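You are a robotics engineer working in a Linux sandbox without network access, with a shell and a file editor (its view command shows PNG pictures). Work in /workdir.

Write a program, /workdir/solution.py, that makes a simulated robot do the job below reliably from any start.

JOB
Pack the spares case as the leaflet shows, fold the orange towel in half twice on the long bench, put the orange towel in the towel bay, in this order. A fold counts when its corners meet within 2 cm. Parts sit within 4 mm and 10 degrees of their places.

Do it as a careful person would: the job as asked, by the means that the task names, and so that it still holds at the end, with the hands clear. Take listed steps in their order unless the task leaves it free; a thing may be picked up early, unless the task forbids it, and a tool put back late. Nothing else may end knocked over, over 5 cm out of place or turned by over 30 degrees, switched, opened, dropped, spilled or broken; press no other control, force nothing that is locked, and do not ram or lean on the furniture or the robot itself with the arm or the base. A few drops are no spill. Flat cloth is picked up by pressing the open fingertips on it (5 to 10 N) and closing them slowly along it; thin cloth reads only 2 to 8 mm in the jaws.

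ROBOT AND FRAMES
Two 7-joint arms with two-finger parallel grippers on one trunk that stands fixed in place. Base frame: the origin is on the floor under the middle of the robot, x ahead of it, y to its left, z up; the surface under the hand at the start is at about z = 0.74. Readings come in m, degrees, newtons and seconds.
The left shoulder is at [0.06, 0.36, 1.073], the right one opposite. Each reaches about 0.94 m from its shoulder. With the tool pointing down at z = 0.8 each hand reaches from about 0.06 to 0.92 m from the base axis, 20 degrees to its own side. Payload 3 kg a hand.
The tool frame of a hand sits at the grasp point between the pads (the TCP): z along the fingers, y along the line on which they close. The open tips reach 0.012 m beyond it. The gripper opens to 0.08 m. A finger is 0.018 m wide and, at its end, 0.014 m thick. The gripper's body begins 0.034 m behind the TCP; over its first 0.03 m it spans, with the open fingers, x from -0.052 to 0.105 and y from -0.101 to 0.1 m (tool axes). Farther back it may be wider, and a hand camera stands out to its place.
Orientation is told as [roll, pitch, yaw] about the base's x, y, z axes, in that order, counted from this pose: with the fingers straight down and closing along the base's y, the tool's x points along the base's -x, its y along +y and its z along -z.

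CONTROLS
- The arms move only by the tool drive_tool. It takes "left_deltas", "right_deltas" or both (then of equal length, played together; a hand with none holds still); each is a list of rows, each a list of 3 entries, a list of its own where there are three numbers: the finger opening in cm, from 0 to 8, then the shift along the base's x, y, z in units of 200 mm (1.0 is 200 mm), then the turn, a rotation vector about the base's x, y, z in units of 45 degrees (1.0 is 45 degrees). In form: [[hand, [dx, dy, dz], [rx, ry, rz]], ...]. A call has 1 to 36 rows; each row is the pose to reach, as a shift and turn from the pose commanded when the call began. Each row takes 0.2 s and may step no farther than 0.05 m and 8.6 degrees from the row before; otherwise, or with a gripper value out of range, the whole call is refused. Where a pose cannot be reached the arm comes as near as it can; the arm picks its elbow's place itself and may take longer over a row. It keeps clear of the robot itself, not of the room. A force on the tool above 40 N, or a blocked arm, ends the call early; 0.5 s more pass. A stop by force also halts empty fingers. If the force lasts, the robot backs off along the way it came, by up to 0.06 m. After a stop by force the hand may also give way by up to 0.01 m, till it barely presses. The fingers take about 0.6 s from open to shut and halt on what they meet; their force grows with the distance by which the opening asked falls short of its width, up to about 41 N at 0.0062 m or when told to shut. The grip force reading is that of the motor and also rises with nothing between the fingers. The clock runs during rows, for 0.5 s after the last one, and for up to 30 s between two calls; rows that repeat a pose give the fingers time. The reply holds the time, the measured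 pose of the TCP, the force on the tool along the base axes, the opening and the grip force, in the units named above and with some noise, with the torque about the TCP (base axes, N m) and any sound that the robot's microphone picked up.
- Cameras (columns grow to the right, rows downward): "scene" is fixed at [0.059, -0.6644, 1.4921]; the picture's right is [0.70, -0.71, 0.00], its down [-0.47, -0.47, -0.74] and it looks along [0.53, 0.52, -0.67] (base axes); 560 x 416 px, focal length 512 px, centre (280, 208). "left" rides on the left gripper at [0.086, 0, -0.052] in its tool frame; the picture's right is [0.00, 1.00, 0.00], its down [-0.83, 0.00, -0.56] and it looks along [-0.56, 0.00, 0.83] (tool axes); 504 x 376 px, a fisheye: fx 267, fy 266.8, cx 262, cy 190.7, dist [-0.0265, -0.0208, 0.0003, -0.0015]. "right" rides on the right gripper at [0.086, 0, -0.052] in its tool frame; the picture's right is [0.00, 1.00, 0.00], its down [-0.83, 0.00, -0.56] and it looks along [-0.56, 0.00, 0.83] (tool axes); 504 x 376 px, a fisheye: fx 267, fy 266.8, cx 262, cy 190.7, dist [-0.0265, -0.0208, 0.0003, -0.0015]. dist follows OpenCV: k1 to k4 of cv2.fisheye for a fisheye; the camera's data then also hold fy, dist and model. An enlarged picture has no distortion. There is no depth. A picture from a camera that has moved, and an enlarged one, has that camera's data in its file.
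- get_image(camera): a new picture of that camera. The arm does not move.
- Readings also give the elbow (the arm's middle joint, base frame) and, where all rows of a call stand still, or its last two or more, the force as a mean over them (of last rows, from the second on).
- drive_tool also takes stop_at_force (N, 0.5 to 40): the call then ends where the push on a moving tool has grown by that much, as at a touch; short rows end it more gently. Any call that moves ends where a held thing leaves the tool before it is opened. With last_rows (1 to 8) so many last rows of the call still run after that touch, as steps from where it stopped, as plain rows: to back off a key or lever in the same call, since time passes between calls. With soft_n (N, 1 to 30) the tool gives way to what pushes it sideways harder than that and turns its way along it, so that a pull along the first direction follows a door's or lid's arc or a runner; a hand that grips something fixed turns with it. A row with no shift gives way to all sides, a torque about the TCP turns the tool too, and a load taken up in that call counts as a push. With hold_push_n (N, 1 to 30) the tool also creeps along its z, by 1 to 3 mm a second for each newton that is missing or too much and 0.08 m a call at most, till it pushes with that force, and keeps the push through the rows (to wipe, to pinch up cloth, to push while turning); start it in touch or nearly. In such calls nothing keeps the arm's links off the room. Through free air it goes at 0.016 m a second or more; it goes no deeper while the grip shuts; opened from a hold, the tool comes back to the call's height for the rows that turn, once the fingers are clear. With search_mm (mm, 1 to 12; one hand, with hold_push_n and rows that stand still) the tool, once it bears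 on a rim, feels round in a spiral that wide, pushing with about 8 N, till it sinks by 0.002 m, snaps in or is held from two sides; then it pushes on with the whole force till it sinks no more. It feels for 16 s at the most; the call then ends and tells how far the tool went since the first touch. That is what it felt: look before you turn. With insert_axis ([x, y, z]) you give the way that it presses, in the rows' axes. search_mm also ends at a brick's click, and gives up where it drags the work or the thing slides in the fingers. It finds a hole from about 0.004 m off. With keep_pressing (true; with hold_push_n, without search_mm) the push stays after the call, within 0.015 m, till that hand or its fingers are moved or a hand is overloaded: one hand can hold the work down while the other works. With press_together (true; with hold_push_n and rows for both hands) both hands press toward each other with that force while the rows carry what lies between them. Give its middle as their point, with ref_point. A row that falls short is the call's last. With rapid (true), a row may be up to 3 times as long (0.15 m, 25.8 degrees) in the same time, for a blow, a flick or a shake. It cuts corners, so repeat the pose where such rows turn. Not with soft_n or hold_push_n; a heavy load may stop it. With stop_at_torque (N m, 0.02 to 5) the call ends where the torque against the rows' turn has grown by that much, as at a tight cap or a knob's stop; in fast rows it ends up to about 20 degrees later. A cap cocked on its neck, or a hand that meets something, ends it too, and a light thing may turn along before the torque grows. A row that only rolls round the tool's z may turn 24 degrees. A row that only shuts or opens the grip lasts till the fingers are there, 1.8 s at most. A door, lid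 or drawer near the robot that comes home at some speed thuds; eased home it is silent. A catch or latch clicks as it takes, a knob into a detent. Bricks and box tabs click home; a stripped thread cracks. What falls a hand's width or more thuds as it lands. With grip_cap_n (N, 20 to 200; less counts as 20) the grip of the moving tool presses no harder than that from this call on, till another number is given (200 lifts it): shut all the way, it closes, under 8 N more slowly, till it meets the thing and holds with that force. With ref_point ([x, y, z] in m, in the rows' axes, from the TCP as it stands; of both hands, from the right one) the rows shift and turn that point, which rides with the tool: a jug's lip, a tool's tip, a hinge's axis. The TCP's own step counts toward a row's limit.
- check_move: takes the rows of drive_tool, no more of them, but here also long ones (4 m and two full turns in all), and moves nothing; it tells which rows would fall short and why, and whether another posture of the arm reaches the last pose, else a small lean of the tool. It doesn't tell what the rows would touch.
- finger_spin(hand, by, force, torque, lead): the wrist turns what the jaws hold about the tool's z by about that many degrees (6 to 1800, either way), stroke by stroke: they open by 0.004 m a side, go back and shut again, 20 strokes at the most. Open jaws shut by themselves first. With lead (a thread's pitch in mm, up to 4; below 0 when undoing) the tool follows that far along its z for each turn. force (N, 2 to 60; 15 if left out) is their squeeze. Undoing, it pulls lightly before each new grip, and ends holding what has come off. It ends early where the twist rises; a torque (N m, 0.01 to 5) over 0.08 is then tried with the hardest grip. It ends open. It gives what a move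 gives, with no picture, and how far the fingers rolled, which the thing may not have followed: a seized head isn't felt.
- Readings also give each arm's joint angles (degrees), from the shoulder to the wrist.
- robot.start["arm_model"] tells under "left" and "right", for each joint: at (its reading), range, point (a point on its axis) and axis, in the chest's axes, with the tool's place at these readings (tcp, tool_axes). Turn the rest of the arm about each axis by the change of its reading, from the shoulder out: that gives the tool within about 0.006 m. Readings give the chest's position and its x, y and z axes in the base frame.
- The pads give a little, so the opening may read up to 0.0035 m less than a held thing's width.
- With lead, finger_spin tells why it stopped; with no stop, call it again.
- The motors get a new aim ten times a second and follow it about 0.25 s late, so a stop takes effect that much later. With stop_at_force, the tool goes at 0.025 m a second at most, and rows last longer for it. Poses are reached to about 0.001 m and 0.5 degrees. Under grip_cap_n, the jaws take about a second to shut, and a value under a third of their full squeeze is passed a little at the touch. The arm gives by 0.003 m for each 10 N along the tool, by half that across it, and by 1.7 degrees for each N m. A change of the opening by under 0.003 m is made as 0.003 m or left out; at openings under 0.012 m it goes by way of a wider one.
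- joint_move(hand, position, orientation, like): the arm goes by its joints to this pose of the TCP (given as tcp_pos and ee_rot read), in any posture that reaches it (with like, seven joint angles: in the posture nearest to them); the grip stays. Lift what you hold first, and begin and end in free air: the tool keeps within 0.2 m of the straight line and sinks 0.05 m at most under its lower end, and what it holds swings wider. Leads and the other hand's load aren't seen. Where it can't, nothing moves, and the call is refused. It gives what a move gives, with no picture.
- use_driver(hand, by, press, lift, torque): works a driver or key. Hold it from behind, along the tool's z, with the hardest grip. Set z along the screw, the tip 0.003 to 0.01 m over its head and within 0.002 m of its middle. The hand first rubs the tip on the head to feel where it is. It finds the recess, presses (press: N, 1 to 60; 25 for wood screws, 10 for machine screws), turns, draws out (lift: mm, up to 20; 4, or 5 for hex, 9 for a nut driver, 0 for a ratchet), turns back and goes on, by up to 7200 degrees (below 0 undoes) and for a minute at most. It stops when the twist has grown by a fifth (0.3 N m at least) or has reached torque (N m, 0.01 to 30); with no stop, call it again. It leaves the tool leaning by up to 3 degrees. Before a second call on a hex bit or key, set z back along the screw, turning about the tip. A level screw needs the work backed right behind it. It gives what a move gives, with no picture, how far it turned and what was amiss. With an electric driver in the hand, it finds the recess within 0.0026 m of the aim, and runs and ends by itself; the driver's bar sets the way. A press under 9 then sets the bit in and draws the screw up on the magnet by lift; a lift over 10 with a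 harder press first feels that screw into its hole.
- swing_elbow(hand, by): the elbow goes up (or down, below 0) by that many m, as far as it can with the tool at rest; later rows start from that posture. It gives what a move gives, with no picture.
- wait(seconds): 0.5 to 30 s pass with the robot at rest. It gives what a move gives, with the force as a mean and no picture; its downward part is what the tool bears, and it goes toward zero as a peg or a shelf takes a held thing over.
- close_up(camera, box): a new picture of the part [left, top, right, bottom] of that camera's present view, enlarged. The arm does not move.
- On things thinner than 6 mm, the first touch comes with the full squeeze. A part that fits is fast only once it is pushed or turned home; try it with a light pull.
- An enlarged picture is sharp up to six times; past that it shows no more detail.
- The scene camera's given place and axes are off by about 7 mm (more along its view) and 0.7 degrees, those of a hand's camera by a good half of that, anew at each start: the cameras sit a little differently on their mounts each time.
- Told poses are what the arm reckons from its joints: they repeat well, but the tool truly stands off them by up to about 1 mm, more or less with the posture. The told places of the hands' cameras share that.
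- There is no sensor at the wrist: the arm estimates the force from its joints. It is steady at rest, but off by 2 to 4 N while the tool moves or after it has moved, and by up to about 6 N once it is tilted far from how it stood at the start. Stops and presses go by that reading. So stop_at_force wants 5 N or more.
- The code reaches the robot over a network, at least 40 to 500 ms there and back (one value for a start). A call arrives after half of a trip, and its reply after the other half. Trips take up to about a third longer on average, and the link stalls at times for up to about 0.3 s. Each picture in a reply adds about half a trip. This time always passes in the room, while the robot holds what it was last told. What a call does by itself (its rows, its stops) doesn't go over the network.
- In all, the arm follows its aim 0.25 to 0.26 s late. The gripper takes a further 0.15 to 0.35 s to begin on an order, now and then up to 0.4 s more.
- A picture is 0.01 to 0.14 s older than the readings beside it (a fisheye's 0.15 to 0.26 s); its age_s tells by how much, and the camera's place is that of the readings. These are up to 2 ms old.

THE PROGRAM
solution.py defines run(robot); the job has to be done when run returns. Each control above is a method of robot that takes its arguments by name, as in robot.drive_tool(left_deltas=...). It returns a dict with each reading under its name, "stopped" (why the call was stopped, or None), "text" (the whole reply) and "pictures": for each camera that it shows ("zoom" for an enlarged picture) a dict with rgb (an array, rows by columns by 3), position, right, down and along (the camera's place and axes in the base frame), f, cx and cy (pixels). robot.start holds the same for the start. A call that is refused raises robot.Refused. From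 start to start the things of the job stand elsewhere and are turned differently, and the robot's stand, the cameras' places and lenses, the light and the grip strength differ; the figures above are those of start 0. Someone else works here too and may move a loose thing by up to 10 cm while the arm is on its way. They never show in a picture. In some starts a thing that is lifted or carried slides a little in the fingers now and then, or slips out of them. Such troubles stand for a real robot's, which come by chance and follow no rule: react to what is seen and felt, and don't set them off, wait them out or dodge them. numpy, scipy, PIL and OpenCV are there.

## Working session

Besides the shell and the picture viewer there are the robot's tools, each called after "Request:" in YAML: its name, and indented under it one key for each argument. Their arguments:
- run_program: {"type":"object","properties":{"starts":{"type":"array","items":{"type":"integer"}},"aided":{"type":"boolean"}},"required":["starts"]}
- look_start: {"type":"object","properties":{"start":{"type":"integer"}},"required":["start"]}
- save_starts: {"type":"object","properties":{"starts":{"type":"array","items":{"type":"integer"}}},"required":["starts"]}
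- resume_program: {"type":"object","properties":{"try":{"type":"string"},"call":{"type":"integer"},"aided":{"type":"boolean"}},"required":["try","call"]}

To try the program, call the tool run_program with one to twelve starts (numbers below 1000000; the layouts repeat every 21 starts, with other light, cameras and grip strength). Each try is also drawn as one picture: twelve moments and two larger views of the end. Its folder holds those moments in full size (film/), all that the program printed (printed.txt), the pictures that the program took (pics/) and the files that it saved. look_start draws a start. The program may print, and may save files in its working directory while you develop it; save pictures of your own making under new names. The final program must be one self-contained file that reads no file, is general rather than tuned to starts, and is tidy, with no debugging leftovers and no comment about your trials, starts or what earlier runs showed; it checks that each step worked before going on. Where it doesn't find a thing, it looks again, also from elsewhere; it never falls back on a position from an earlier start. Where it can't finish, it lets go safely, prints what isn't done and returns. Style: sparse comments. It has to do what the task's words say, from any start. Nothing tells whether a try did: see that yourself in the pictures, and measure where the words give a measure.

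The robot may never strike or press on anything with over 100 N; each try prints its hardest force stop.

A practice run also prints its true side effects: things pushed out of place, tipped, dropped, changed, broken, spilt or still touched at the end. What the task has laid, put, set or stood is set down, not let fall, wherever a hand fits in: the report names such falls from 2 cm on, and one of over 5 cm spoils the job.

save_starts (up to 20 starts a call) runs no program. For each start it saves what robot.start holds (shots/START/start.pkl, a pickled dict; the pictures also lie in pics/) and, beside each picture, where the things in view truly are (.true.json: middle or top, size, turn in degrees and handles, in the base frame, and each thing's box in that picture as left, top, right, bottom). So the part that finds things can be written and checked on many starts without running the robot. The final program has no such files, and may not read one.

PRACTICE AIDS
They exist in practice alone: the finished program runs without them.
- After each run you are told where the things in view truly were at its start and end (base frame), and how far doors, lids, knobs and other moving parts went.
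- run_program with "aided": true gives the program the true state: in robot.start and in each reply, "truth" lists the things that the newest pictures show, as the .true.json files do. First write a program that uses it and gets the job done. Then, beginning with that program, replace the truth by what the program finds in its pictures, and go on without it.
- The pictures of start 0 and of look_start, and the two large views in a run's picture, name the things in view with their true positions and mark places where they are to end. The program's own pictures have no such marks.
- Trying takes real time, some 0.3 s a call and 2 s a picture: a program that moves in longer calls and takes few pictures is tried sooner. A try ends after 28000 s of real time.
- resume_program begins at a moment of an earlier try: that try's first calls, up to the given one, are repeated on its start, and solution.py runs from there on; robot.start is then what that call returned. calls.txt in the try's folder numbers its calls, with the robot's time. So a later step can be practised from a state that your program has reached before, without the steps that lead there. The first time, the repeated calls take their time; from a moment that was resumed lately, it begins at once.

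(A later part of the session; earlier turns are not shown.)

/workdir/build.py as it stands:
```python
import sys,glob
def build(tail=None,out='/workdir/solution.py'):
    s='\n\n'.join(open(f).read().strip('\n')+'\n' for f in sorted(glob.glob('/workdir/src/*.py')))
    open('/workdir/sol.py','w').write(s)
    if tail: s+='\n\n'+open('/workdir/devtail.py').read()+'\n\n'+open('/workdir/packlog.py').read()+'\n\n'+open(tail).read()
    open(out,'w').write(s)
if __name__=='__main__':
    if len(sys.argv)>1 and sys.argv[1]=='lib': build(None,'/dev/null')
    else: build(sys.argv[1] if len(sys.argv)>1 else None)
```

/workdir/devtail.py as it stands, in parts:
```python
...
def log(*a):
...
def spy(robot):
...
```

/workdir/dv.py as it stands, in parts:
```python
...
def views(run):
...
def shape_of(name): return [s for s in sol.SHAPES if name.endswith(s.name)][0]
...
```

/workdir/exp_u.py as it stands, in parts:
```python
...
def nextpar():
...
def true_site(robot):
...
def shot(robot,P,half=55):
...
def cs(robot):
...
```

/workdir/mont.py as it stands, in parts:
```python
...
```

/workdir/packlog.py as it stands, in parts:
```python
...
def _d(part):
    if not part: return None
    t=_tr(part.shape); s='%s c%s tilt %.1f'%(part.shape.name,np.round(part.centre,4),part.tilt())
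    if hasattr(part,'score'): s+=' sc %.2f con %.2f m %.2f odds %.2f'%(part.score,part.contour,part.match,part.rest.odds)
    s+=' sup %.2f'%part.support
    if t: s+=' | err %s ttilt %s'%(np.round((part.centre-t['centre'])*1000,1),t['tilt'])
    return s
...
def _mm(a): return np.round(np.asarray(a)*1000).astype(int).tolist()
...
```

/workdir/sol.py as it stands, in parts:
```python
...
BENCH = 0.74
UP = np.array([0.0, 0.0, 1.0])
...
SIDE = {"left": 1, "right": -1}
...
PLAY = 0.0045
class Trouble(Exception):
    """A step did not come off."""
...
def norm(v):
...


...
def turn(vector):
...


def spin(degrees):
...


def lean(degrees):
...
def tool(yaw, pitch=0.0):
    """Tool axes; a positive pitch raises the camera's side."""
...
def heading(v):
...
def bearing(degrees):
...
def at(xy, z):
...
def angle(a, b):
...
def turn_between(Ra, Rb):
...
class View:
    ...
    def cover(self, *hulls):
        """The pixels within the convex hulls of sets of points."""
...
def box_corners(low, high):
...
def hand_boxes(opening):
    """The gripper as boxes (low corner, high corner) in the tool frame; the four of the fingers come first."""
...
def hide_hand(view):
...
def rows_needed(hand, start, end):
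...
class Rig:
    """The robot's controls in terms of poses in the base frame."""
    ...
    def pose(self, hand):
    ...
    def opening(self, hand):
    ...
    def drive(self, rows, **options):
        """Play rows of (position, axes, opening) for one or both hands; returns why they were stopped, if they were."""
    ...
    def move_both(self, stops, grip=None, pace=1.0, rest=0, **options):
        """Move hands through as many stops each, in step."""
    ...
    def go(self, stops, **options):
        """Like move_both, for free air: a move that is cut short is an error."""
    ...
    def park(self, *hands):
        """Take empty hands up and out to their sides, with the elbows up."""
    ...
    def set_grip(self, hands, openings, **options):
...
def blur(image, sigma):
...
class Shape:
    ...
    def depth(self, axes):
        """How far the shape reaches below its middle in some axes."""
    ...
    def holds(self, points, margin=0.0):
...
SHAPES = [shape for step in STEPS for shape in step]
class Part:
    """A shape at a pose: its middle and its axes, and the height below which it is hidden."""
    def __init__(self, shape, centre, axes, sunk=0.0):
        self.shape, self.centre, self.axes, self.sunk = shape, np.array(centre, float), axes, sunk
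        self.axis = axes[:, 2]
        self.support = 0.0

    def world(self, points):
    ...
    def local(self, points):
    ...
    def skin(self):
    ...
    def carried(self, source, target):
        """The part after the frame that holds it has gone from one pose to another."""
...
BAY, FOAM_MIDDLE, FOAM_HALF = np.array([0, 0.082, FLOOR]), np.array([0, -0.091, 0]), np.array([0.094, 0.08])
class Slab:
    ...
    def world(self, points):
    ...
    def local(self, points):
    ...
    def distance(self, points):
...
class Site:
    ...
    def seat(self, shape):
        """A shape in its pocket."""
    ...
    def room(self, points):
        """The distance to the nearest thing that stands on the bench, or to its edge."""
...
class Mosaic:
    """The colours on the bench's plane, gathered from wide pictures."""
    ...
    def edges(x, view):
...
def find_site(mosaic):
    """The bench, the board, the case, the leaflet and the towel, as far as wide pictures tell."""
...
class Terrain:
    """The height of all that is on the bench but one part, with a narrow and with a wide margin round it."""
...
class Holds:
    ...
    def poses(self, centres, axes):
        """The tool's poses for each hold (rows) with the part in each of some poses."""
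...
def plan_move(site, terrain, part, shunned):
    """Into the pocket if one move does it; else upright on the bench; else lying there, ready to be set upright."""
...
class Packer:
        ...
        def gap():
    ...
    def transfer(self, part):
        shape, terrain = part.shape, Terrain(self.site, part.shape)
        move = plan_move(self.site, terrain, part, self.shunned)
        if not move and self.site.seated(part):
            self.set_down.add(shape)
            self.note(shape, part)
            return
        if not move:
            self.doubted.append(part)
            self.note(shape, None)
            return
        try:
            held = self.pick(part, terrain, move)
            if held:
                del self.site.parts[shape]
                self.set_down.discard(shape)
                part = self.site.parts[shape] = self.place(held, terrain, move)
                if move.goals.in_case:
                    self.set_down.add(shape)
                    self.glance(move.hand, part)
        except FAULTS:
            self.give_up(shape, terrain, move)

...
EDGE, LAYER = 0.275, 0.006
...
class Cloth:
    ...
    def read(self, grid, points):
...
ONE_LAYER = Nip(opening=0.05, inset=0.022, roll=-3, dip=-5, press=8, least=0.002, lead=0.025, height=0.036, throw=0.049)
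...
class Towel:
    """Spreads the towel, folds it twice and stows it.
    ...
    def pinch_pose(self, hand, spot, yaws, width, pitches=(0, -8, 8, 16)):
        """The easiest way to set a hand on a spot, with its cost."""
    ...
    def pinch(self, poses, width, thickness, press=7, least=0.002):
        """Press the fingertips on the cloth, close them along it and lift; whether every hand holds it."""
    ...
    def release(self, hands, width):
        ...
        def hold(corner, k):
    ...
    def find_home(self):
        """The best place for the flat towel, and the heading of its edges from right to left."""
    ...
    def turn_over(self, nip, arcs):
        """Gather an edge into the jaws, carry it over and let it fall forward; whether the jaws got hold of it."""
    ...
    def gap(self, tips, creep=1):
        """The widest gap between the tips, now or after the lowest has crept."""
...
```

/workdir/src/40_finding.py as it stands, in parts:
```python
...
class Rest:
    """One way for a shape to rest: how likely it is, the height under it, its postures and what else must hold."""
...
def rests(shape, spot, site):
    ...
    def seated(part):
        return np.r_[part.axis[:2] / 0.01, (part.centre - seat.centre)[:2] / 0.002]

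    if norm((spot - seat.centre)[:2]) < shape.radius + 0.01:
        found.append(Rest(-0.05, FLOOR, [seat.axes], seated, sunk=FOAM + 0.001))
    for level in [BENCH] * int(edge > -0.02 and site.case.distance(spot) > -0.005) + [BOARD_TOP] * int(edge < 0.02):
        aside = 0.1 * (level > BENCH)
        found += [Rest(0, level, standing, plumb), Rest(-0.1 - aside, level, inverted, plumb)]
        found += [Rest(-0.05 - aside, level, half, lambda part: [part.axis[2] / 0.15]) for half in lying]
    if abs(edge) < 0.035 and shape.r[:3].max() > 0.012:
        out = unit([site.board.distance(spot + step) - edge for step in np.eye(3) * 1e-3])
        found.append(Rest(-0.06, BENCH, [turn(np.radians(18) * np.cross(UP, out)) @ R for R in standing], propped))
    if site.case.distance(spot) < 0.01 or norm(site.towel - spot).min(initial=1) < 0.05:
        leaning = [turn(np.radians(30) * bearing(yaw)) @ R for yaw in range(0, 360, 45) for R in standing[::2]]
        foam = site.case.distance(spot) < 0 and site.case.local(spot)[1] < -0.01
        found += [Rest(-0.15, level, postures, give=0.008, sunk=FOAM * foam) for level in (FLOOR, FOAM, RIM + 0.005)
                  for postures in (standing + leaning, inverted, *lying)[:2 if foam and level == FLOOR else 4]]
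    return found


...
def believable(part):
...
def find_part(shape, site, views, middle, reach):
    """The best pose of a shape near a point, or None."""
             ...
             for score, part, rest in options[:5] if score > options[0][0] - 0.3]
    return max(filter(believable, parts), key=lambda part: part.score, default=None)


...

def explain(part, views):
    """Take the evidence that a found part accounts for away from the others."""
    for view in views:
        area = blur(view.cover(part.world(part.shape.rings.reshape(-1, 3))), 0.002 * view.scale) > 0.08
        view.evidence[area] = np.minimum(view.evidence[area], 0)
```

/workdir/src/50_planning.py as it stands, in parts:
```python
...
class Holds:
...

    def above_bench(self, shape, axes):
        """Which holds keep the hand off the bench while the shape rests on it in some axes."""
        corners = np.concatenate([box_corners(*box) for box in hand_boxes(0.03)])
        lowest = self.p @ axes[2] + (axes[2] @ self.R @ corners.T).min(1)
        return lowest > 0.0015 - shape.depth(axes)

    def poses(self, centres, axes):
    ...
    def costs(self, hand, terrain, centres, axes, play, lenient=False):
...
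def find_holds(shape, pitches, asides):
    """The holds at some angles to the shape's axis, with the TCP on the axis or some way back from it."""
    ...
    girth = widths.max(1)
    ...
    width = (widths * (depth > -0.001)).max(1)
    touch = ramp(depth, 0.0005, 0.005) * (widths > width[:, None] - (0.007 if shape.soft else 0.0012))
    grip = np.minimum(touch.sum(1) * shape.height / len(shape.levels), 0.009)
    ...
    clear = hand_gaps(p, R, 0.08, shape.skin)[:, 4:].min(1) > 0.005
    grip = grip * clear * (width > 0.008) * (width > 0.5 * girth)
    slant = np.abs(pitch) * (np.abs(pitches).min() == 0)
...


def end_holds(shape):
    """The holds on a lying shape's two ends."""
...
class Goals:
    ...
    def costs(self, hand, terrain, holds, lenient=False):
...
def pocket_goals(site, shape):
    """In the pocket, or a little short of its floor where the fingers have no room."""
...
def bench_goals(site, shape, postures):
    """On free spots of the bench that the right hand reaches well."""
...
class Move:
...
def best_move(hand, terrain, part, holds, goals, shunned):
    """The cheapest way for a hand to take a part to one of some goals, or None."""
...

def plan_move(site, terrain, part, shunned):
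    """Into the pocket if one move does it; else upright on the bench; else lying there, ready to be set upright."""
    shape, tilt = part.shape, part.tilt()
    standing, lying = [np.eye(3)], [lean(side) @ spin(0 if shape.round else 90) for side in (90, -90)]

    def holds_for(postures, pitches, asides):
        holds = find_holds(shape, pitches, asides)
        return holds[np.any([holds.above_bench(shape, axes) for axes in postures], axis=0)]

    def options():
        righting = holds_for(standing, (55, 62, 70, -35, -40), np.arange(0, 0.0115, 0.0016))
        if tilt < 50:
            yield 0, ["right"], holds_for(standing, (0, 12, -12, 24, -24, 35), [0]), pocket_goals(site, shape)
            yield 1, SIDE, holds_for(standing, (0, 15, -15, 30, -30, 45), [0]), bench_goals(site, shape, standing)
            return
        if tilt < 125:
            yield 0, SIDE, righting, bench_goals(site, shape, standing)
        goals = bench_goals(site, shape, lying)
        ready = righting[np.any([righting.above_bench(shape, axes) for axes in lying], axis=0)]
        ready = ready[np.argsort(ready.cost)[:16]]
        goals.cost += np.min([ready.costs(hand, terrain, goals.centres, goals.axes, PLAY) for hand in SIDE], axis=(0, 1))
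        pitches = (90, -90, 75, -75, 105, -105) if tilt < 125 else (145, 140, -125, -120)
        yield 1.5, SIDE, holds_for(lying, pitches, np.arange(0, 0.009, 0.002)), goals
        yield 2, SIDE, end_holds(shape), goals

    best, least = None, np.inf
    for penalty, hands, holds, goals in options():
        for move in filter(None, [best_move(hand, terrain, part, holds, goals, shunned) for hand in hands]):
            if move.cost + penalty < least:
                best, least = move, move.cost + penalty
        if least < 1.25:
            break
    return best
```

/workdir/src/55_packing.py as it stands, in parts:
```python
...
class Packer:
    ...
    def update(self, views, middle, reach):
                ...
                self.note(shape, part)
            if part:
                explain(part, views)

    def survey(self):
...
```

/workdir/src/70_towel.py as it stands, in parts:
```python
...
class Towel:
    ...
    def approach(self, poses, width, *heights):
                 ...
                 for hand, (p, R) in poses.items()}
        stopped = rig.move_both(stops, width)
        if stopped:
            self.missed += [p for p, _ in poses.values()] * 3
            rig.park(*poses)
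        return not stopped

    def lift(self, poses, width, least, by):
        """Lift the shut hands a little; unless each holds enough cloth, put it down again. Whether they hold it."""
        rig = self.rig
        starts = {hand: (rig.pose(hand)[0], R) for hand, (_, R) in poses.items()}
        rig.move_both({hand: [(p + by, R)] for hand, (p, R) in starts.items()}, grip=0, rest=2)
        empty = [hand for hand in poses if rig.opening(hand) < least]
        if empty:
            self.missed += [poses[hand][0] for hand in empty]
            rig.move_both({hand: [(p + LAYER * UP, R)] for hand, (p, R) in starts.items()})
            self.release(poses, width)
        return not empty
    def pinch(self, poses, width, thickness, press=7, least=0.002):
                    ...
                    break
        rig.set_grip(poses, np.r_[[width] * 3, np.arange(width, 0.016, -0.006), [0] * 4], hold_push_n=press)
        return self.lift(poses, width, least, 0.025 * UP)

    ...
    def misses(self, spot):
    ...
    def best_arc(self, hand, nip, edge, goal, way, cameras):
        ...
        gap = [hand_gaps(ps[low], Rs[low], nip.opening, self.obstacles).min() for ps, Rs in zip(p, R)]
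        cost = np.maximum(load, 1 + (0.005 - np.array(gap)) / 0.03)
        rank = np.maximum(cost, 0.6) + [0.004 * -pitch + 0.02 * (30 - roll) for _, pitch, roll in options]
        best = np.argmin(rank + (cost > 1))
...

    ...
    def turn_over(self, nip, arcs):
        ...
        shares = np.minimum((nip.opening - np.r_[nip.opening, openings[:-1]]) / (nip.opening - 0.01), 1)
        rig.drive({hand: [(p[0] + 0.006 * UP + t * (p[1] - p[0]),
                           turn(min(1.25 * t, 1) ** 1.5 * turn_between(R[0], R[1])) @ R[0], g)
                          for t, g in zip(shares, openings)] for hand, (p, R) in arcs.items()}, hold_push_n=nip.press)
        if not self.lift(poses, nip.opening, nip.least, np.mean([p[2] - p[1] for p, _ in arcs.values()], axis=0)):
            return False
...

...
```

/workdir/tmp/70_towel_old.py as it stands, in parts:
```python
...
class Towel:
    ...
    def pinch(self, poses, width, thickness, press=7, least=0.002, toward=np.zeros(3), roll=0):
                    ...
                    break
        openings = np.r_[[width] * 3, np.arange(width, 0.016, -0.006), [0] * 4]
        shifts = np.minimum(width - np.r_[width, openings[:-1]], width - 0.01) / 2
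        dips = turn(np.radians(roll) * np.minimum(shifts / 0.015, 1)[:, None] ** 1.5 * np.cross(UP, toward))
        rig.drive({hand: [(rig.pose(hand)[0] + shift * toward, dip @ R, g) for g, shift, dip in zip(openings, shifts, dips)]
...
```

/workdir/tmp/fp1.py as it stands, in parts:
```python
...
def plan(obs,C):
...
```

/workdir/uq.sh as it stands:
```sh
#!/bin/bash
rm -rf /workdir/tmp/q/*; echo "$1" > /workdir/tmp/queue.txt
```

```bash
cd /workdir && python3 - <<'E'
import re
def sub(f,a,b,n=1):
    s=open(f).read(); assert s.count(a)>=1,(f,a); assert n!=1 or s.count(a)==1,(f,a,s.count(a)); open(f,'w').write(s.replace(a,b))
P='src/50_planning.py'
sub(P,"(0.007 if shape.soft else 0.0012))","(0.009 if shape.soft else 0.0012))")
sub(P,"grip = grip * clear * (width > 0.008) * (width > 0.5 * girth)","grip = grip * clear * (width > 0.008) * (width > (0.9 if shape.soft else 0.5) * girth)")
sub(P,'''    """Into the pocket if one move does it; else upright on the bench; else lying there, ready to be set upright."""''',
'''    """Into the pocket if one move does it; else to the bench: upright, or lying ready for that, or just with more room."""''')
sub(P,'''        yield 2, SIDE, end_holds(shape), goals
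''','''        yield 2, SIDE, end_holds(shape), goals
        if tilt > 125:
            inverted = [lean(180)]
            yield 3, SIDE, holds_for(inverted, (180, 165, -165, 150, -150), [0]), bench_goals(site, shape, inverted)
''')
F='src/40_finding.py'
sub(F,'''        found += [Rest(-0.05 - aside, level, half, lambda part: [part.axis[2] / 0.15]) for half in lying]
''','''        found += [Rest(-0.05 - aside, level, half, lambda part: [part.axis[2] / 0.15]) for half in lying]
        if not shape.round:
            on_edge = [spin(yaw) @ lean(72) for yaw in range(0, 360, 15)]
            found.append(Rest(-0.12 - aside, level, on_edge, lambda part: [part.axis[2] / 0.1 - 3, part.axes[2, 1] / 0.1]))
''')
sub(F,'''    return max(filter(believable, parts), key=lambda part: part.score, default=None)
''','''    others = [other for other in site.parts.values() if other.shape is not shape]
    parts = [part for part in parts if believable(part)
             and not any(shape.holds(part.local(other.skin()), -0.003).any() for other in others if part.sunk)]
    return max(parts, key=lambda part: part.score, default=None)
''')
sub(F,'''def explain(part, views):
    """Take the evidence that a found part accounts for away from the others."""
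    for view in views:
        area = blur(view.cover(part.world(part.shape.rings.reshape(-1, 3))), 0.002 * view.scale) > 0.08
        view.evidence[area] = np.minimum(view.evidence[area], 0)
''','''def explain(part, views, edges=False):
    """Take the colours, and maybe the edges, that a found part accounts for away from the others."""
    for view in views:
        area = blur(view.cover(part.world(part.shape.rings.reshape(-1, 3))), 0.002 * view.scale) > 0.08
        view.evidence[area] = np.minimum(view.evidence[area], 0)
        view.edges[area & edges] = 0
''')
sub('src/55_packing.py','''            if part:
                explain(part, views)
''','''            if part:
                explain(part, views, shape in self.packed)
''')
E
python3 build.py lib; time python3 tmp/p1.py
```

```text
0 spoo:R+0/0.53d8 seal:R+70/1.64>R+0/0.00 pot:R+12/0.52d8 mout:L-35/0.78>R+0/0.11 beac:R-12/0.65 bott:R-24/0.53 inse:R+0/0.18d6 stop:R+0/0.02 nipp:R-12/0.66 batt:R-12/0.11 5.4s
1 spoo:R+0/0.55d8 seal:L-90/0.20>L-40/0.18>R+0/0.00 pot:R+0/0.41d8 mout:R+0/0.17 beac:R+0/0.00 bott:L+90/0.19>L+70/0.16>R+0/0.00 inse:L+55/0.44>R+0/0.28d6 stop:L-75/0.19>L-40/0.31>R+0/0.16 nipp:R+0/0.32 batt:R-24/0.23 11.1s
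3 spoo:R+0/0.60d8 seal:R+24/0.27 pot:R+35/0.91d8 mout:L+62/0.97>R+24/0.33d3 beac:R-24/0.22 bott:R+0/0.00 inse:R+55/0.38>R+0/0.27d6 stop:R-12/0.30d6 nipp:L+0/0.03>R+12/0.44 batt:R-12/0.11 4.0s
4 spoo:R-12/0.72d8 seal:R+35/0.56 pot:R-24/0.53d6 mout:L+0/0.07>R-12/0.22 beac:R+0/0.00 bott:R+35/1.14 inse:R+0/0.20d6 stop:L-125/0.76>L-40/0.30>R+0/0.17 nipp:R+35/1.00d6 batt:R-24/0.22 3.9s
5 spoo:R+0/0.53d8 seal:R+0/0.00 pot:R-12/0.50d8 mout:R-24/0.31d3 beac:R-12/0.17 bott:R-24/0.20 inse:R+55/0.43>R+0/0.18d6 stop:R+0/0.01 nipp:R+0/0.30 batt:L+70/0.34>R+0/0.00 4.2s
6 spoo:R+24/0.83d8 seal:R+0/0.00 pot:R+0/0.41d8 mout:L+70/0.73>R+0/0.05 beac:R-24/0.20 bott:R-24/0.21 inse:L-30/0.32>R+0/0.18d6 stop:R+0/0.03 nipp:R+0/0.30 batt:R+0/0.00 3.1s
7 spoo:R+0/0.53d8 seal:R-12/0.12 pot:L+0/0.04>R+0/0.41d8 mout:R+0/0.04 beac:R+35/0.36 bott:R-12/0.11 inse:R-12/0.34d8 stop:R-12/0.22d3 nipp:R-24/0.73 batt:R+35/0.44 3.2s
8 spoo:R+24/1.06d8 seal:R+0/0.00 pot:R+0/0.45d8 mout:R-12/0.59 beac:R-12/0.10 bott:R+0/0.00 inse:R+0/0.18d6 stop:R+0/0.02 nipp:R+0/0.30 batt:R+0/0.00 3.3s
9 spoo:R+0/0.54d8 seal:R+0/0.00 pot:R+12/0.52d8 mout:L-75/0.80>L-40/0.65>R+0/0.04 beac:R+35/0.39 bott:L+0/0.03>R+0/0.00 inse:R+24/0.54d6 stop:R+24/0.36d3 nipp:R-40/0.95>R+0/0.30 batt:L+0/0.03>R+0/0.00 5.7s
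10 spoo:R+0/0.54d8 seal:R+70/0.61>R+0/0.00 pot:R+0/0.41d8 mout:L+62/1.03>R+0/0.03 beac:R+0/0.00 bott:L+70/0.14>R+0/0.00 inse:R+0/0.22d6 stop:R+0/0.01 nipp:R+0/0.30 batt:L+90/0.56>L+70/0.42>R+0/0.00 7.8s
11 spoo:R+0/0.53d8 seal:R+0/0.09 pot:R-12/0.51d8 mout:R+0/0.07 beac:R+70/0.24>R+0/0.00 bott:R+0/0.00 inse:L+90/0.12>R+55/0.51>R+0/0.18d6 stop:R+0/0.01 nipp:R+0/0.30 batt:R-24/0.27 5.3s
12 spoo:R+0/0.62d8 seal:R+0/0.01 pot:R+0/0.47d8 mout:R+0/0.02 beac:R+62/0.57>R+0/0.00 bott:R+0/0.00 inse:R+0/0.18d6 stop:R-24/0.30d3 nipp:L-90/0.58>R-40/0.96>R+0/0.30 batt:R-40/0.41>R+0/0.00 7.3s
13 spoo:R+0/0.54d8 seal:R+0/0.06 pot:R+0/0.48d8 mout:R+0/0.06 beac:R-24/0.23 bott:R-24/0.62 inse:L+0/0.04>R+0/0.19d6 stop:R-35/0.14>R+0/0.01 nipp:R+90/0.58>R+55/0.80>R+0/0.30 batt:R-24/0.30 5.5s
14 spoo:R+24/0.58d8 seal:R+0/0.00 pot:R+0/0.42d8 mout:R+0/0.08 beac:R+0/0.07 bott:R+0/0.00 inse:R+0/0.23d6 stop:R+90/0.22>R+55/0.18>R+0/0.01 nipp:R+0/0.41 batt:R+0/0.00 5.1s
15 spoo:R+0/0.55d8 seal:R+55/0.15>R+12/0.11 pot:R-24/0.58d6 mout:R+0/0.43 beac:R+35/0.36 bott:R+0/0.00 inse:R+0/0.18d6 stop:R+0/0.01 nipp:R+0/0.30 batt:R+0/0.00 4.7s
16 spoo:R+0/0.53d8 seal:R+0/0.00 pot:R+0/0.45d8 mout:R+0/0.02 beac:L+70/0.25>R+0/0.00 bott:R+0/0.00 inse:R-35/0.47>R+0/0.18d6 stop:L-35/0.20>R+0/0.01 nipp:R+0/0.30 batt:R+0/0.00 4.8s
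17 spoo:R+0/0.53d8 seal:R+0/0.00 pot:R+0/0.41d8 mout:L+30/0.31>R+0/0.20 beac:R+0/0.06 bott:R-12/0.10 inse:L+90/0.13>L+55/0.50>R-12/0.46d8 stop:R-12/0.20 nipp:R+12/0.44 batt:L+70/0.41>R+0/0.09 6.4s
18 spoo:R+24/0.58d8 seal:R-12/0.11 pot:R+0/0.45d8 mout:R+12/0.32 beac:R-12/0.10 bott:R-24/0.23 inse:L-35/0.58>R+12/0.35d8 stop:R+0/0.17 nipp:R-12/0.50 batt:R+0/0.00 4.3s
19 spoo:R+0/0.53d8 seal:R+0/0.00 pot:R-12/0.52d8 mout:R+0/0.13 beac:R-12/0.20 bott:R+0/0.02 inse:L+55/0.47>R+0/0.42d6 stop:R-12/0.26 nipp:L-90/0.60>R-40/0.92>R+0/0.40 batt:R-12/0.11 5.7s
20 spoo:R+0/0.57d8 seal:L-35/0.17>R+0/0.05 pot:R+0/0.44d8 mout:R+24/0.32d3 beac:R+12/0.10 bott:R+12/0.10 inse:R-12/0.38d8 stop:L-125/1.49>L-40/0.32>R-12/0.20 nipp:R-12/0.44 batt:R+12/0.11 6.1s
258
real	1m47.298s
user	1m46.146s
sys	0m1.194s
```

```bash
cd /workdir && cat > tmp/p2.py <<'E'
import sys; sys.path.insert(0,'/workdir')
from dv import *
from sol import *
V=views('093_start20')
for v in V: hide_hand(v)
site=find_site(Mosaic([v for v in V if v.by=='overview'][:4]))
sh=shape_of('valve stopper'); part=Part(sh,[.4415,-.0601,.7558],lean(180)); site.parts={sh:part}
print(norm((site.towel-part.centre)[:,:2]).min(), site.board.distance(part.centre))
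for k in range(5):
    m=plan_move(site,Terrain(site,sh),part,[])
    if not m: print(None); break
    print(m.hand,m.cost,np.round(m.hold.p[0]*1000+[0,0,sh.height*500]),angle(m.hold.R[0][:,2],-UP),m.width,np.round(m.pose[0],3),np.round(m.goal[0],3),m.goals.in_case)
    if m.goals.in_case: break
    part=site.parts[sh]=part.carried(m.pose,m.goal)
F=pickle.load(open('tmp/found.pkl','rb')); S=pickle.load(open('tmp/sites.pkl','rb'))
for s in (0,3,6,9,10):
    site=S[s][1]; site.parts={sh:Part(sh,*F[s][sh.name]) for sh in SHAPES}
    for sh in SHAPES[:3]: site.parts[sh]=site.seat(sh)
    sh=SHAPES[3]; part=site.parts[sh]
    for k in range(4):
        m=plan_move(site,Terrain(site,sh),part,[])
        print(s,m.hand,round(m.cost,2),np.round(m.hold.p[0]*1000+[0,0,sh.height*500]),round(angle(m.hold.R[0][:,2],-UP)),round(m.width*1000),np.round(m.pose[0],3),np.round(m.goal[0],3),m.goals.in_case)
        if m.goals.in_case: break
        part=site.parts[sh]=part.carried(m.pose,m.goal)
E
python3 tmp/p2.py
```

```text
0.08363169255731771 0.06681737677396775
right 1.1286819504353003 [-4.  0.  8.] 124.99999999991977 0.0292 [ 0.439 -0.057  0.763] [ 0.699 -0.007  0.758] False
left 0.16409931334517672 [ 6.  0. 24.] 55.00000000008025 0.0292 [0.702 0.009 0.761] [ 0.435 -0.084  0.764] False
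right 0.1942074854602596 [ 0.  0. 30.] 12.000000000539135 0.0292 [ 0.44 -0.08  0.77] [ 0.365 -0.421  0.775] True
0 left 0.78 [-0. -6. 34.] 35 50 [0.352 0.065 0.76 ] [0.404 0.025 0.774] False
0 right 0.11 [ 0.  0. 30.] 0 23 [0.4  0.02 0.77] [ 0.446 -0.497  0.775] True
3 left 0.97 [ 0.  8. 34.] 62 50 [0.662 0.413 0.762] [0.437 0.112 0.774] False
3 right 0.33 [ 0.  0. 30.] 24 23 [0.44 0.12 0.77] [ 0.524 -0.184  0.778] True
6 left 0.73 [ 0.  6. 38.] 70 50 [0.497 0.3   0.759] [ 0.458 -0.006  0.778] False
6 right 0.05 [ 0.  0. 30.] 0 23 [0.46 0.   0.77] [ 0.616 -0.392  0.775] True
9 left 0.8 [-0. -8. 34.] 75 50 [0.633 0.175 0.763] [0.417 0.126 0.759] False
9 left 0.65 [-0. -6. 34.] 40 50 [0.417 0.126 0.758] [0.426 0.141 0.774] False
9 right 0.04 [ 0.  0. 30.] 0 23 [0.42 0.14 0.77] [ 0.657 -0.332  0.775] True
10 left 1.03 [ 0.  8. 34.] 62 50 [0.574 0.261 0.761] [ 0.4   -0.028  0.774] False
10 right 0.03 [ 0.  0. 30.] 0 23 [ 0.4  -0.02  0.77] [ 0.636 -0.436  0.775] True
```

```bash
cd /workdir && cat > tmp/p2.py <<'E'
import sys; sys.path.insert(0,'/workdir')
from dv import *
from sol import *
V=views('093_start20')
for v in V: hide_hand(v)
site=find_site(Mosaic([v for v in V if v.by=='overview'][:4]))
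f=open('runs/093_start20/parts.pkl','rb')
for _ in range(10):
    k,n,c,a,_=pickle.load(f); site.parts[shape_of(n)]=Part(shape_of(n),c,a)
for sh in SHAPES[:7]: site.parts[sh]=site.seat(sh)
sh=shape_of('valve stopper'); part=site.parts[sh]
for k in range(5):
    m=plan_move(site,Terrain(site,sh),part,[])
    if not m: print(None); break
    print(m.hand,m.cost,np.round(m.hold.p[0]*1000+[0,0,sh.height*500]),angle(m.hold.R[0][:,2],-UP),m.width,np.round(m.pose[0],3),np.round(m.goal[0],3),m.goals.in_case)
    if m.goals.in_case: break
    part=site.parts[sh]=part.carried(m.pose,m.goal)
E
python3 tmp/p2.py; sed -n 70,76p runs/093_start20/log.txt | cut -c1-200;  sed -n 1,12p runs/093_start20/log.txt | cut -c1-150
```

```text
left 0.27794527343522785 [ 0.  0. 12.] 179.99988540334746 0.0292 [ 0.441 -0.06   0.759] [ 0.44  -0.08   0.758] False
left 0.27774381171298257 [ 0.  0. 12.] 179.99988540334746 0.0292 [ 0.44  -0.08   0.758] [ 0.44  -0.08   0.758] False
left 0.27774381171298257 [ 0.  0. 12.] 179.99988540334746 0.0292 [ 0.44  -0.08   0.758] [ 0.44  -0.08   0.758] False
left 0.277743811716163 [ 0.  0. 12.] 179.99988540334746 0.0292 [ 0.44  -0.08   0.758] [ 0.44  -0.08   0.758] False
left 0.277743811716163 [ 0.  0. 12.] 179.99988540334746 0.0292 [ 0.44  -0.08   0.758] [ 0.44  -0.08   0.758] False
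[136]   case sup 0.34 shift [ 0.5 -0.8] 0.03 [-0.2 -0.3]
[139]   placed valve insert c[ 0.3452 -0.4624  0.757 ] tilt 0.0 sup 0.00 | err [1.2 0.6 0. ] ttilt 0
[140]   confirm valve insert c[ 0.3451 -0.4626  0.757 ] tilt 0.1 sc 0.74 con 0.77 m 0.05 odds -0.05 sup 0.99 | err [1.1 0.4 0. ] ttilt 0
[140] PACKED valve insert t=299
[140] PLAN none valve stopper c[ 0.4415 -0.0601  0.7558] tilt 179.8 sc 0.94 con 0.77 m 0.68 odds -0.10 sup 0.77 | err [ 1.5 -0.1  0.8] ttilt 180
[140] SEARCH valve stopper
[146]   confirm torch battery c[0.3361 0.0412 0.7815] tilt 0.1 sc 1.04 con 0.83 m 0.57 odds 0.00 sup 0.89 | err [0.1 0.2 1.5] ttilt 0
[26]   find line spool line spool c[0.612  0.0876 0.7614] tilt 0.7 sc 1.19 con 0.87 m 0.85 odds 0.00 sup 0.87 | err [ 1.  -0.4  0.4] ttilt 0
[26]   find seal pot seal pot c[0.548  0.196  0.7564] tilt 87.2 sc 0.96 con 0.80 m 0.51 odds -0.05 sup 0.81 | err [1.  0.  1.4] ttilt 90
[26]   find grease pot grease pot c[0.5334 0.025  0.7639] tilt 0.2 sc 1.05 con 0.73 m 0.79 odds 0.00 sup 0.76 | err [ 1.4  0.  -0.1] ttilt 0
[26]   find mouthpiece mouthpiece c[0.3905 0.1298 0.7657] tilt 0.1 sc 1.01 con 0.66 m 0.94 odds 0.00 sup 0.45 | err [ 1.5  0.8 -1.3] ttilt 0
[26]   find marker beacon marker beacon c[0.3771 0.0528 0.7794] tilt 0.3 sc 0.96 con 0.77 m 0.47 odds 0.00 sup 0.81 | err [ 1.1 -0.2  0.4] ttilt 0
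[26]   find defog bottle defog bottle c[0.3365 0.1495 0.7825] tilt 0.3 sc 0.96 con 0.75 m 0.54 odds 0.00 sup 0.86 | err [ 0.5 -0.5  0.5] ttilt 0
[26]   find valve insert valve insert c[0.5102 0.0948 0.7596] tilt 0.0 sc 0.99 con 0.81 m 0.45 odds 0.00 sup 0.60 | err [ 1.2 -0.2 -0.4] ttilt 0
[26]   find torch battery torch battery c[0.3365 0.0409 0.7804] tilt 0.3 sc 0.95 con 0.77 m 0.46 odds 0.00 sup 0.74 | err [ 0.5 -0.1  0.4] ttilt 0
[26]   find valve stopper valve stopper c[ 0.4415 -0.0601  0.7558] tilt 179.8 sc 0.94 con 0.77 m 0.68 odds -0.10 sup 0.77 | err [ 1.5 -0.1  0.8] ttilt
[26]   find inflator nipple inflator nipple c[0.4747 0.1507 0.7688] tilt 0.0 sc 0.47 con 0.38 m 0.23 odds 0.00 sup 0.58 | err [ 0.7 -0.3 -0.2] ttilt 0
[33]   case sup 0.64 shift [-1.5  1.1] -0.80 [0.2 0.8]
[33] PLAN t=60 line spool right cost 0.57 hold [ 0.  0. 32.] pitch 0 w 41.0 case [0.612 0.088 0.78 ] [ 0.437 -0.522  0.785]
```

```bash
cd /workdir && cat > ed.py <<'E'
def sub(f,a,b,n=1):
    f=f if '/' in f else __import__('glob').glob('/workdir/src/%s*'%f)[0]
    s=open(f).read(); assert s.count(a)>=1,(f,a); assert n!=1 or s.count(a)==1,(f,a,s.count(a)); open(f,'w').write(s.replace(a,b))
E
python3 - <<'E'
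from ed import sub
s=open('src/50_planning.py').read()
i=s.index('def plan_move')
s=s[:i]+'''def plan_move(site, terrain, part, shunned):
    """Into the pocket if one move does it; else to the bench: upright, lying ready for that, or just with more room."""
    shape, tilt = part.shape, part.tilt()
    standing, inverted = [np.eye(3)], [lean(180)]
    lying = [lean(side) @ spin(0 if shape.round else 90) for side in (90, -90)]

    def holds_for(postures, pitches, asides):
        return find_holds(shape, pitches, asides).clear_in(shape, postures)

    def staged(postures, next_holds):
        goals, ready = bench_goals(site, shape, postures), next_holds.clear_in(shape, postures)
        ready = ready[np.argsort(ready.cost)[:16]]
        goals.cost += np.min([ready.costs(hand, terrain, goals.centres, goals.axes, PLAY) for hand in SIDE], axis=(0, 1))
        return goals

    def options():
        if tilt < 50:
            yield 0, ["right"], holds_for(standing, (0, 12, -12, 24, -24, 35), [0]), pocket_goals(site, shape)
            yield 1, SIDE, holds_for(standing, (0, 15, -15, 30, -30, 45), [0]), bench_goals(site, shape, standing)
            return
        righting = holds_for(standing, (55, 62, 70, -35, -40), np.arange(0, 0.0115, 0.0016))
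        if tilt < 125:
            yield 0, SIDE, righting, bench_goals(site, shape, standing)
        pitches = (90, -90, 75, -75, 105, -105) if tilt < 125 else (145, 140, -125, -120)
        laying, goals = holds_for(lying, pitches, np.arange(0, 0.009, 0.002)), staged(lying, righting)
        yield 1.5, SIDE, laying, goals
        yield 2, SIDE, end_holds(shape), goals
        if tilt > 125:
            yield 3, SIDE, holds_for(inverted, (180, 165, -165, 150, -150), [0]), staged(inverted, laying)

    best, least = None, np.inf
    for penalty, hands, holds, goals in options():
        for move in filter(None, [best_move(hand, terrain, part, holds, goals, shunned) for hand in hands]):
            if move.cost + penalty < least:
                best, least = move, move.cost + penalty
        if least < 1.25:
            break
    return best
'''
open('src/50_planning.py','w').write(s)
sub('50','''    def above_bench(self, shape, axes):
        """Which holds keep the hand off the bench while the shape rests on it in some axes."""
        corners = np.concatenate([box_corners(*box) for box in hand_boxes(0.03)])
        lowest = self.p @ axes[2] + (axes[2] @ self.R @ corners.T).min(1)
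        return lowest > 0.0015 - shape.depth(axes)
''','''    def clear_in(self, shape, postures):
        """The holds that keep the hand off the bench while the shape rests on it in one of some postures."""
        corners = np.concatenate([box_corners(*box) for box in hand_boxes(0.03)])
        lowest = [self.p @ axes[2] + (axes[2] @ self.R @ corners.T).min(1) + shape.depth(axes) for axes in postures]
        return self[np.max(lowest, axis=0) > 0.0015]
''')
sub('20','self.support = 0.0','self.support = self.score = 0.0')
sub('55','''        if not move:
            self.doubted.append(part)
''','''        if not move and part.score > 0.6:
            raise Trouble(f"there is no room to take the {shape.name}")
        if not move:
            self.doubted.append(part)
''')
E
sed -i "s/if hasattr(part,'score')/if hasattr(part,'rest')/" packlog.py
python3 build.py lib; python3 tmp/p2.py; python3 tmp/p1.py 4 20 | grep -v "^[a-z]"
```

```text
right 0.3718346528818321 [ 0.  0. 12.] 179.99988540334746 0.0292 [ 0.441 -0.06   0.759] [0.7   0.    0.758] False
right 1.1731238366815047 [-4.  0.  8.] 124.99999999991977 0.0292 [0.697 0.003 0.762] [ 0.699 -0.007  0.758] False
left 0.16409931334517672 [ 6.  0. 24.] 55.00000000008025 0.0292 [0.702 0.009 0.761] [ 0.435 -0.084  0.764] False
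right 0.344816090010621 [ 0.  0. 30.] 12.000000000539135 0.0292 [ 0.44 -0.08  0.77] [ 0.365 -0.421  0.783] True
4 spoo:R-12/0.72d8 seal:R+35/0.56 pot:R-24/0.53d6 mout:L+0/0.07>R-12/0.22 beac:R+0/0.00 bott:R+35/1.14 inse:R+0/0.20d6 stop:L-125/0.76>L-40/0.30>R+0/0.17 nipp:R+35/1.00d6 batt:R-24/0.22 3.6s
20 spoo:R+0/0.57d8 seal:L-35/0.17>R+0/0.05 pot:R+0/0.44d8 mout:R+24/0.32d3 beac:R+12/0.10 bott:R+12/0.10 inse:R-12/0.38d8 stop:L-125/1.49>L-40/0.32>R-12/0.20 nipp:R-12/0.44 batt:R+12/0.11 5.1s
26
```

```bash
cd /workdir && python3 - <<'E'
from ed import sub
sub('70','''        stopped = rig.move_both(stops, width)
        if stopped:
            self.missed += [p for p, _ in poses.values()] * 3
            rig.park(*poses)
        return not stopped
''','''        stopped = rig.move_both(stops, width)
        if stopped:
            self.missed += [p for p, _ in poses.values()] * 3
            rig.park(*poses)
        return not stopped

    def shut_on(self, rows, press):
        """Play rows that shut the jaws while they press; where a jolt ends them early, go on from there."""
        rig = self.rig
        for _ in range(4):
            if not rig.drive(rows, hold_push_n=press):
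                return
            done = min(sum(g > rig.opening(hand) + 0.002 for _, _, g in rows[hand]) for hand in rows)
            rows = {hand: [(at(p, rig.pose(hand)[0][2]), R, min(g, rig.opening(hand)))
                           for p, R, g in poses[done:done + 1] * 3 + poses[done:]] for hand, poses in rows.items()}
''')
sub('70','''        rig.set_grip(poses, np.r_[[width] * 3, np.arange(width, 0.016, -0.006), [0] * 4], hold_push_n=press)
''','''        openings = np.r_[[width] * 3, np.arange(width, 0.016, -0.006), [0] * 4]
        self.shut_on({hand: [(*rig.pose(hand), g) for g in openings] for hand in poses}, press)
''')
sub('70','''        rig.drive({hand: [(p[0] + 0.006 * UP + t * (p[1] - p[0]),
                           turn(min(1.25 * t, 1) ** 1.5 * turn_between(R[0], R[1])) @ R[0], g)
                          for t, g in zip(shares, openings)] for hand, (p, R) in arcs.items()}, hold_push_n=nip.press)
''','''        self.shut_on({hand: [(p[0] + 0.006 * UP + t * (p[1] - p[0]),
                              turn(min(1.25 * t, 1) ** 1.5 * turn_between(R[0], R[1])) @ R[0], g)
                             for t, g in zip(shares, openings)] for hand, (p, R) in arcs.items()}, nip.press)
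''')
sub('70','''        cost = np.maximum(load, 1 + (0.005 - np.array(gap)) / 0.03)
''','''        cost = np.maximum(load, 1 + (0.005 - np.array(gap)) / 0.03) + 0.1 * max(self.misses(p[0, 0]) - 2, 0)
''')
E
grep -n "misses\|missed" src/70_towel.py
```

```text
46:        self.missed = []
109:            self.missed += [p for p, _ in poses.values()] * 3
130:            self.missed += [poses[hand][0] for hand in empty]
263:        plans = [(promise * 0.5 ** sum(self.misses(spot) for spot, _ in holds), holds, span)
267:    def misses(self, spot):
268:        return sum(norm((spot - other)[:2]) < 0.015 for other in self.missed)
289:            worth = score + 3 * norm(point - cloth.centre) - max(cost, 0.5) - 5 * (cost > 0.9) - 0.4 * self.misses(spot)
328:        cost = np.maximum(load, 1 + (0.005 - np.array(gap)) / 0.03) + 0.1 * max(self.misses(p[0, 0]) - 2, 0)
```

```bash
cd /workdir && python3 - <<'E'
from ed import sub
sub('70','''        if not self.turn_over(ONE_LAYER, arcs):
            return None
''','''        if not self.turn_over(ONE_LAYER, arcs):
            self.home, self.line = self.find_home()
            return None
''')
E
cat > exp_s6.py <<'E'
exec(open('/workdir/exp_u.py').read().split('class Strip')[0])
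def stow2(self, middle, q):
    rig, case, plans = self.rig, self.site.case, []
    back=self.ways[q.get('axis',0)]
    spot, bay = middle + np.array([q['du'],q['dv']])/1000@self.ways, case.world(BAY)
    off=(spot-middle)
    trail = np.array([[0.1, 0, 0.16], [0.095, 0, 0.118], [0.07, 0, 0.088], [0.04, 0, 0.068]]+[[x/1000,0,z/1000] for x,z in q.get('end',[(10,53),(-10,45)])])
    trail[:,0]+=0.023+off@back; trail[:,1]+=off@np.cross(UP,back)
    for hand, side, pitch in itertools.product(SIDE, (90, -90), range(-32, 33, 8)):
        pose, cost = self.pinch_pose(hand, spot, [heading(back) + side], 0.08, [pitch])
        for yaw, roll in itertools.product(case.yaw + np.array([0, 90, 180, 270]), range(-24, 25, 12)):
            R = turn(np.radians(roll) * bearing(yaw + 90)) @ tool(yaw + side, pitch)
            path = bay + trail @ spin(yaw).T
            turned = np.tile(R, (len(path), 1, 1))
            load = max(cost, self.cost(hand, path, turned, 0.08).max(), 0.6)
            effort = abs(pitch) / 150 + abs(roll) / 60 + rows_needed(hand, pose, (path[0], R)) / 400
            plans.append((load + effort + (load > 0.95), hand, pose, [(p, R) for p in path], yaw, pitch, roll))
    _, hand, pose, stops, yaw, pitch, roll = min(plans, key=lambda plan: plan[0])
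    if not self.pinch({hand: pose}, q.get('w',0.08), 5 * LAYER, q.get('press',10), 0.012):
        return False
    lifted = [(at(spot + ahead * back, BENCH + height), pose[1]) for ahead, height in q.get('up',((0.03, 0.065), (0.06, 0.12), (0.06, 0.2)))]
    rig.go({hand: [*lifted, (at(stops[0][0], BENCH + 0.2), stops[0][1]), stops[0]]}, pace=0.8, rest=2)
    log('   held',rig.opening(hand)*1000,pitch,roll)
    rig.move(hand, *stops[1:], pace=0.6)
    self.ways=self.ways @ spin(yaw - heading(back)).T; self.st(' down',0)
    self.release([hand],.08)
    self.place = bay
def run(robot):
    robot=spy(robot); rig=Rig(robot); site=true_site(robot); C=cs(robot); site.towel=C; Towel.find_home=lambda s:(0,0); tw=Towel(rig,site)
    tw.ways=np.array([[0,1,0],[-1,0,0.]]); k=np.argsort(C[:,2]); c0=np.array([.531,.082,BENCH])
    if C[0,1]<0.1: c0=np.array([.605,-.099,BENCH]); tw.ways=np.array([bearing(89),bearing(-1)])
    def st(tag,pic=1):
        C=cs(robot)[k]; T=C@tw.ways.T; c=np.array(robot.T['orange towel']['centre'])
        log(tag,_mm(T[1:]-T[0]),'z',_mm(C[:,2]-BENCH),'gap %.1f'%(tw.gap(T,0)*1000),'centre',_mm((c-site.case.world(BAY))@tw.ways.T),'A-c',_mm(T[0]-c@tw.ways.T),'cz',_mm(c[2:]-BENCH),'t',robot.time); 
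        if pic: shot(robot,c,50)
        return at(c,BENCH)
    st('start',0); tw.st=st
    par=nextpar(); stow2(tw,c0,par); rig.park(*SIDE); st(par)
E
python3 build.py exp_s6.py; ./uq.sh "[dict(du=-13,dv=0),dict(du=-13,dv=15),dict(du=-13,dv=-15),dict(axis=1,du=10,dv=-10),dict(du=-13,dv=30)]"
```

```text
(no output)
```

Request:
resume_program:
  try: "072_start9"
  call: 153
  aided: true

```text
start 9: the program ran to its end; ended at 401 s after 19 calls; force stops 0; side effects: none; picture: runs/094_start9/film.png
truly, at the start (base frame, m): yellow spares case middle [0.558, -0.391, 0.755], turned 151.0 degrees; green grease pot middle [0.566, 0.243, 0.764], turned -78.0 degrees; orange seal pot middle [0.381, 0.262, 0.768], turned 109.0 degrees; blue line spool middle [0.468, 0.208, 0.758], turned 162.0 degrees; teal defog bottle middle [0.602, 0.368, 0.782], turned -58.0 degrees; marker beacon middle [0.501, 0.358, 0.779], turned -4.0 degrees; black valve stopper middle [0.367, 0.369, 0.763], turned -6.0 degrees; brass valve insert middle [0.429, 0.359, 0.76], turned 31.0 degrees; pink mouthpiece middle [0.636, 0.189, 0.751], turned -3.0 degrees; purple torch battery middle [0.614, 0.323, 0.78], turned -50.0 degrees; inflator nipple middle [0.319, 0.325, 0.748], turned 18.0 degrees; orange towel middle [0.592, 0.026, 0.762], its own corners [[0.563, -0.016, 0.743], [0.512, 0.073, 0.743], [0.547, 0.085, 0.785], [0.673, -0.084, 0.743]], 29% lying open; long bench top [0.699, -0.54, 0.74], turned -90.0 degrees; towel bay top [0.519, -0.463, 0.745], turned 151.0 degrees; spares board middle [0.498, 0.3, 0.748], turned -90.0 degrees
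truly, at the end (base frame, m): yellow spares case middle [0.558, -0.391, 0.755], turned 151.0 degrees; green grease pot middle [0.566, 0.243, 0.764], turned -78.0 degrees; orange seal pot middle [0.381, 0.262, 0.768], turned 109.0 degrees; blue line spool middle [0.468, 0.208, 0.758], turned 162.0 degrees; teal defog bottle middle [0.602, 0.368, 0.782], turned -58.0 degrees; marker beacon middle [0.501, 0.358, 0.779], turned -4.0 degrees; black valve stopper middle [0.367, 0.369, 0.763], turned -6.0 degrees; brass valve insert middle [0.429, 0.359, 0.76], turned 31.0 degrees; pink mouthpiece middle [0.636, 0.189, 0.751], turned -3.0 degrees; purple torch battery middle [0.614, 0.323, 0.78], turned -50.0 degrees; inflator nipple middle [0.319, 0.325, 0.748], turned 18.0 degrees; orange towel middle [0.524, -0.448, 0.759], its own corners [[0.497, -0.358, 0.752], [0.503, -0.368, 0.748], [0.499, -0.373, 0.767], [0.5, -0.354, 0.76]], 27% lying open; long bench top [0.699, -0.54, 0.74], turned -90.0 degrees; towel bay top [0.519, -0.463, 0.745], turned 151.0 degrees
```

```bash
cd /workdir; cat runs/094*/log.txt | cut -c1-200
```

```text
[6] start [[11, 4], [14, 3], [0, -3]] z [3, 7, 15, 24] gap 15.2 centre [545, -12] A-c [60, 61] cz [12] t 357.0
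[10]   lift True [('r', [0.531, 0.069], 0.0159)]
[11]    held 15.4 0 0
[13]  down [[5, 11], [11, 9], [-5, -1]] z [8, 11, 18, 27] gap 19.0 centre [7, 3] A-c [37, 56] cz [31] t 385.4
[17]   unwind right True [-150   40  119  139  -38   68   -8] -> [-40 -18   2 141   1  57 -39] 5.2s
[18] {'du': -13, 'dv': 0} [[6, 10], [11, 9], [-6, 1]] z [8, 12, 20, 27] gap 19.0 centre [16, 2] A-c [60, 57] cz [19] t 399.7
```

Request:
resume_program:
  try: "072_start9"
  call: 153
  aided: true

```text
start 9: the program ran to its end; ended at 400 s after 19 calls; force stops 0; side effects: none; picture: runs/095_start9/film.png
truly, at the start (base frame, m): yellow spares case middle [0.558, -0.391, 0.755], turned 151.0 degrees; green grease pot middle [0.566, 0.243, 0.764], turned -78.0 degrees; orange seal pot middle [0.381, 0.262, 0.768], turned 109.0 degrees; blue line spool middle [0.468, 0.208, 0.758], turned 162.0 degrees; teal defog bottle middle [0.602, 0.368, 0.782], turned -58.0 degrees; marker beacon middle [0.501, 0.358, 0.779], turned -4.0 degrees; black valve stopper middle [0.367, 0.369, 0.763], turned -6.0 degrees; brass valve insert middle [0.429, 0.359, 0.76], turned 31.0 degrees; pink mouthpiece middle [0.636, 0.189, 0.751], turned -3.0 degrees; purple torch battery middle [0.614, 0.323, 0.78], turned -50.0 degrees; inflator nipple middle [0.319, 0.325, 0.748], turned 18.0 degrees; orange towel middle [0.592, 0.026, 0.762], its own corners [[0.563, -0.016, 0.743], [0.512, 0.073, 0.743], [0.547, 0.085, 0.785], [0.673, -0.084, 0.743]], 29% lying open; long bench top [0.699, -0.54, 0.74], turned -90.0 degrees; towel bay top [0.519, -0.463, 0.745], turned 151.0 degrees; spares board middle [0.498, 0.3, 0.748], turned -90.0 degrees
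truly, at the end (base frame, m): yellow spares case middle [0.558, -0.391, 0.755], turned 151.0 degrees; green grease pot middle [0.566, 0.243, 0.764], turned -78.0 degrees; orange seal pot middle [0.381, 0.262, 0.768], turned 109.0 degrees; blue line spool middle [0.468, 0.208, 0.758], turned 162.0 degrees; teal defog bottle middle [0.602, 0.368, 0.782], turned -58.0 degrees; marker beacon middle [0.501, 0.358, 0.779], turned -4.0 degrees; black valve stopper middle [0.367, 0.369, 0.763], turned -6.0 degrees; brass valve insert middle [0.429, 0.359, 0.76], turned 31.0 degrees; pink mouthpiece middle [0.636, 0.189, 0.751], turned -3.0 degrees; purple torch battery middle [0.614, 0.323, 0.78], turned -50.0 degrees; inflator nipple middle [0.319, 0.325, 0.748], turned 18.0 degrees; orange towel middle [0.521, -0.45, 0.759], its own corners [[0.497, -0.361, 0.753], [0.5, -0.369, 0.748], [0.499, -0.375, 0.767], [0.502, -0.358, 0.76]], 26% lying open; long bench top [0.699, -0.54, 0.74], turned -90.0 degrees; towel bay top [0.519, -0.463, 0.745], turned 151.0 degrees
```

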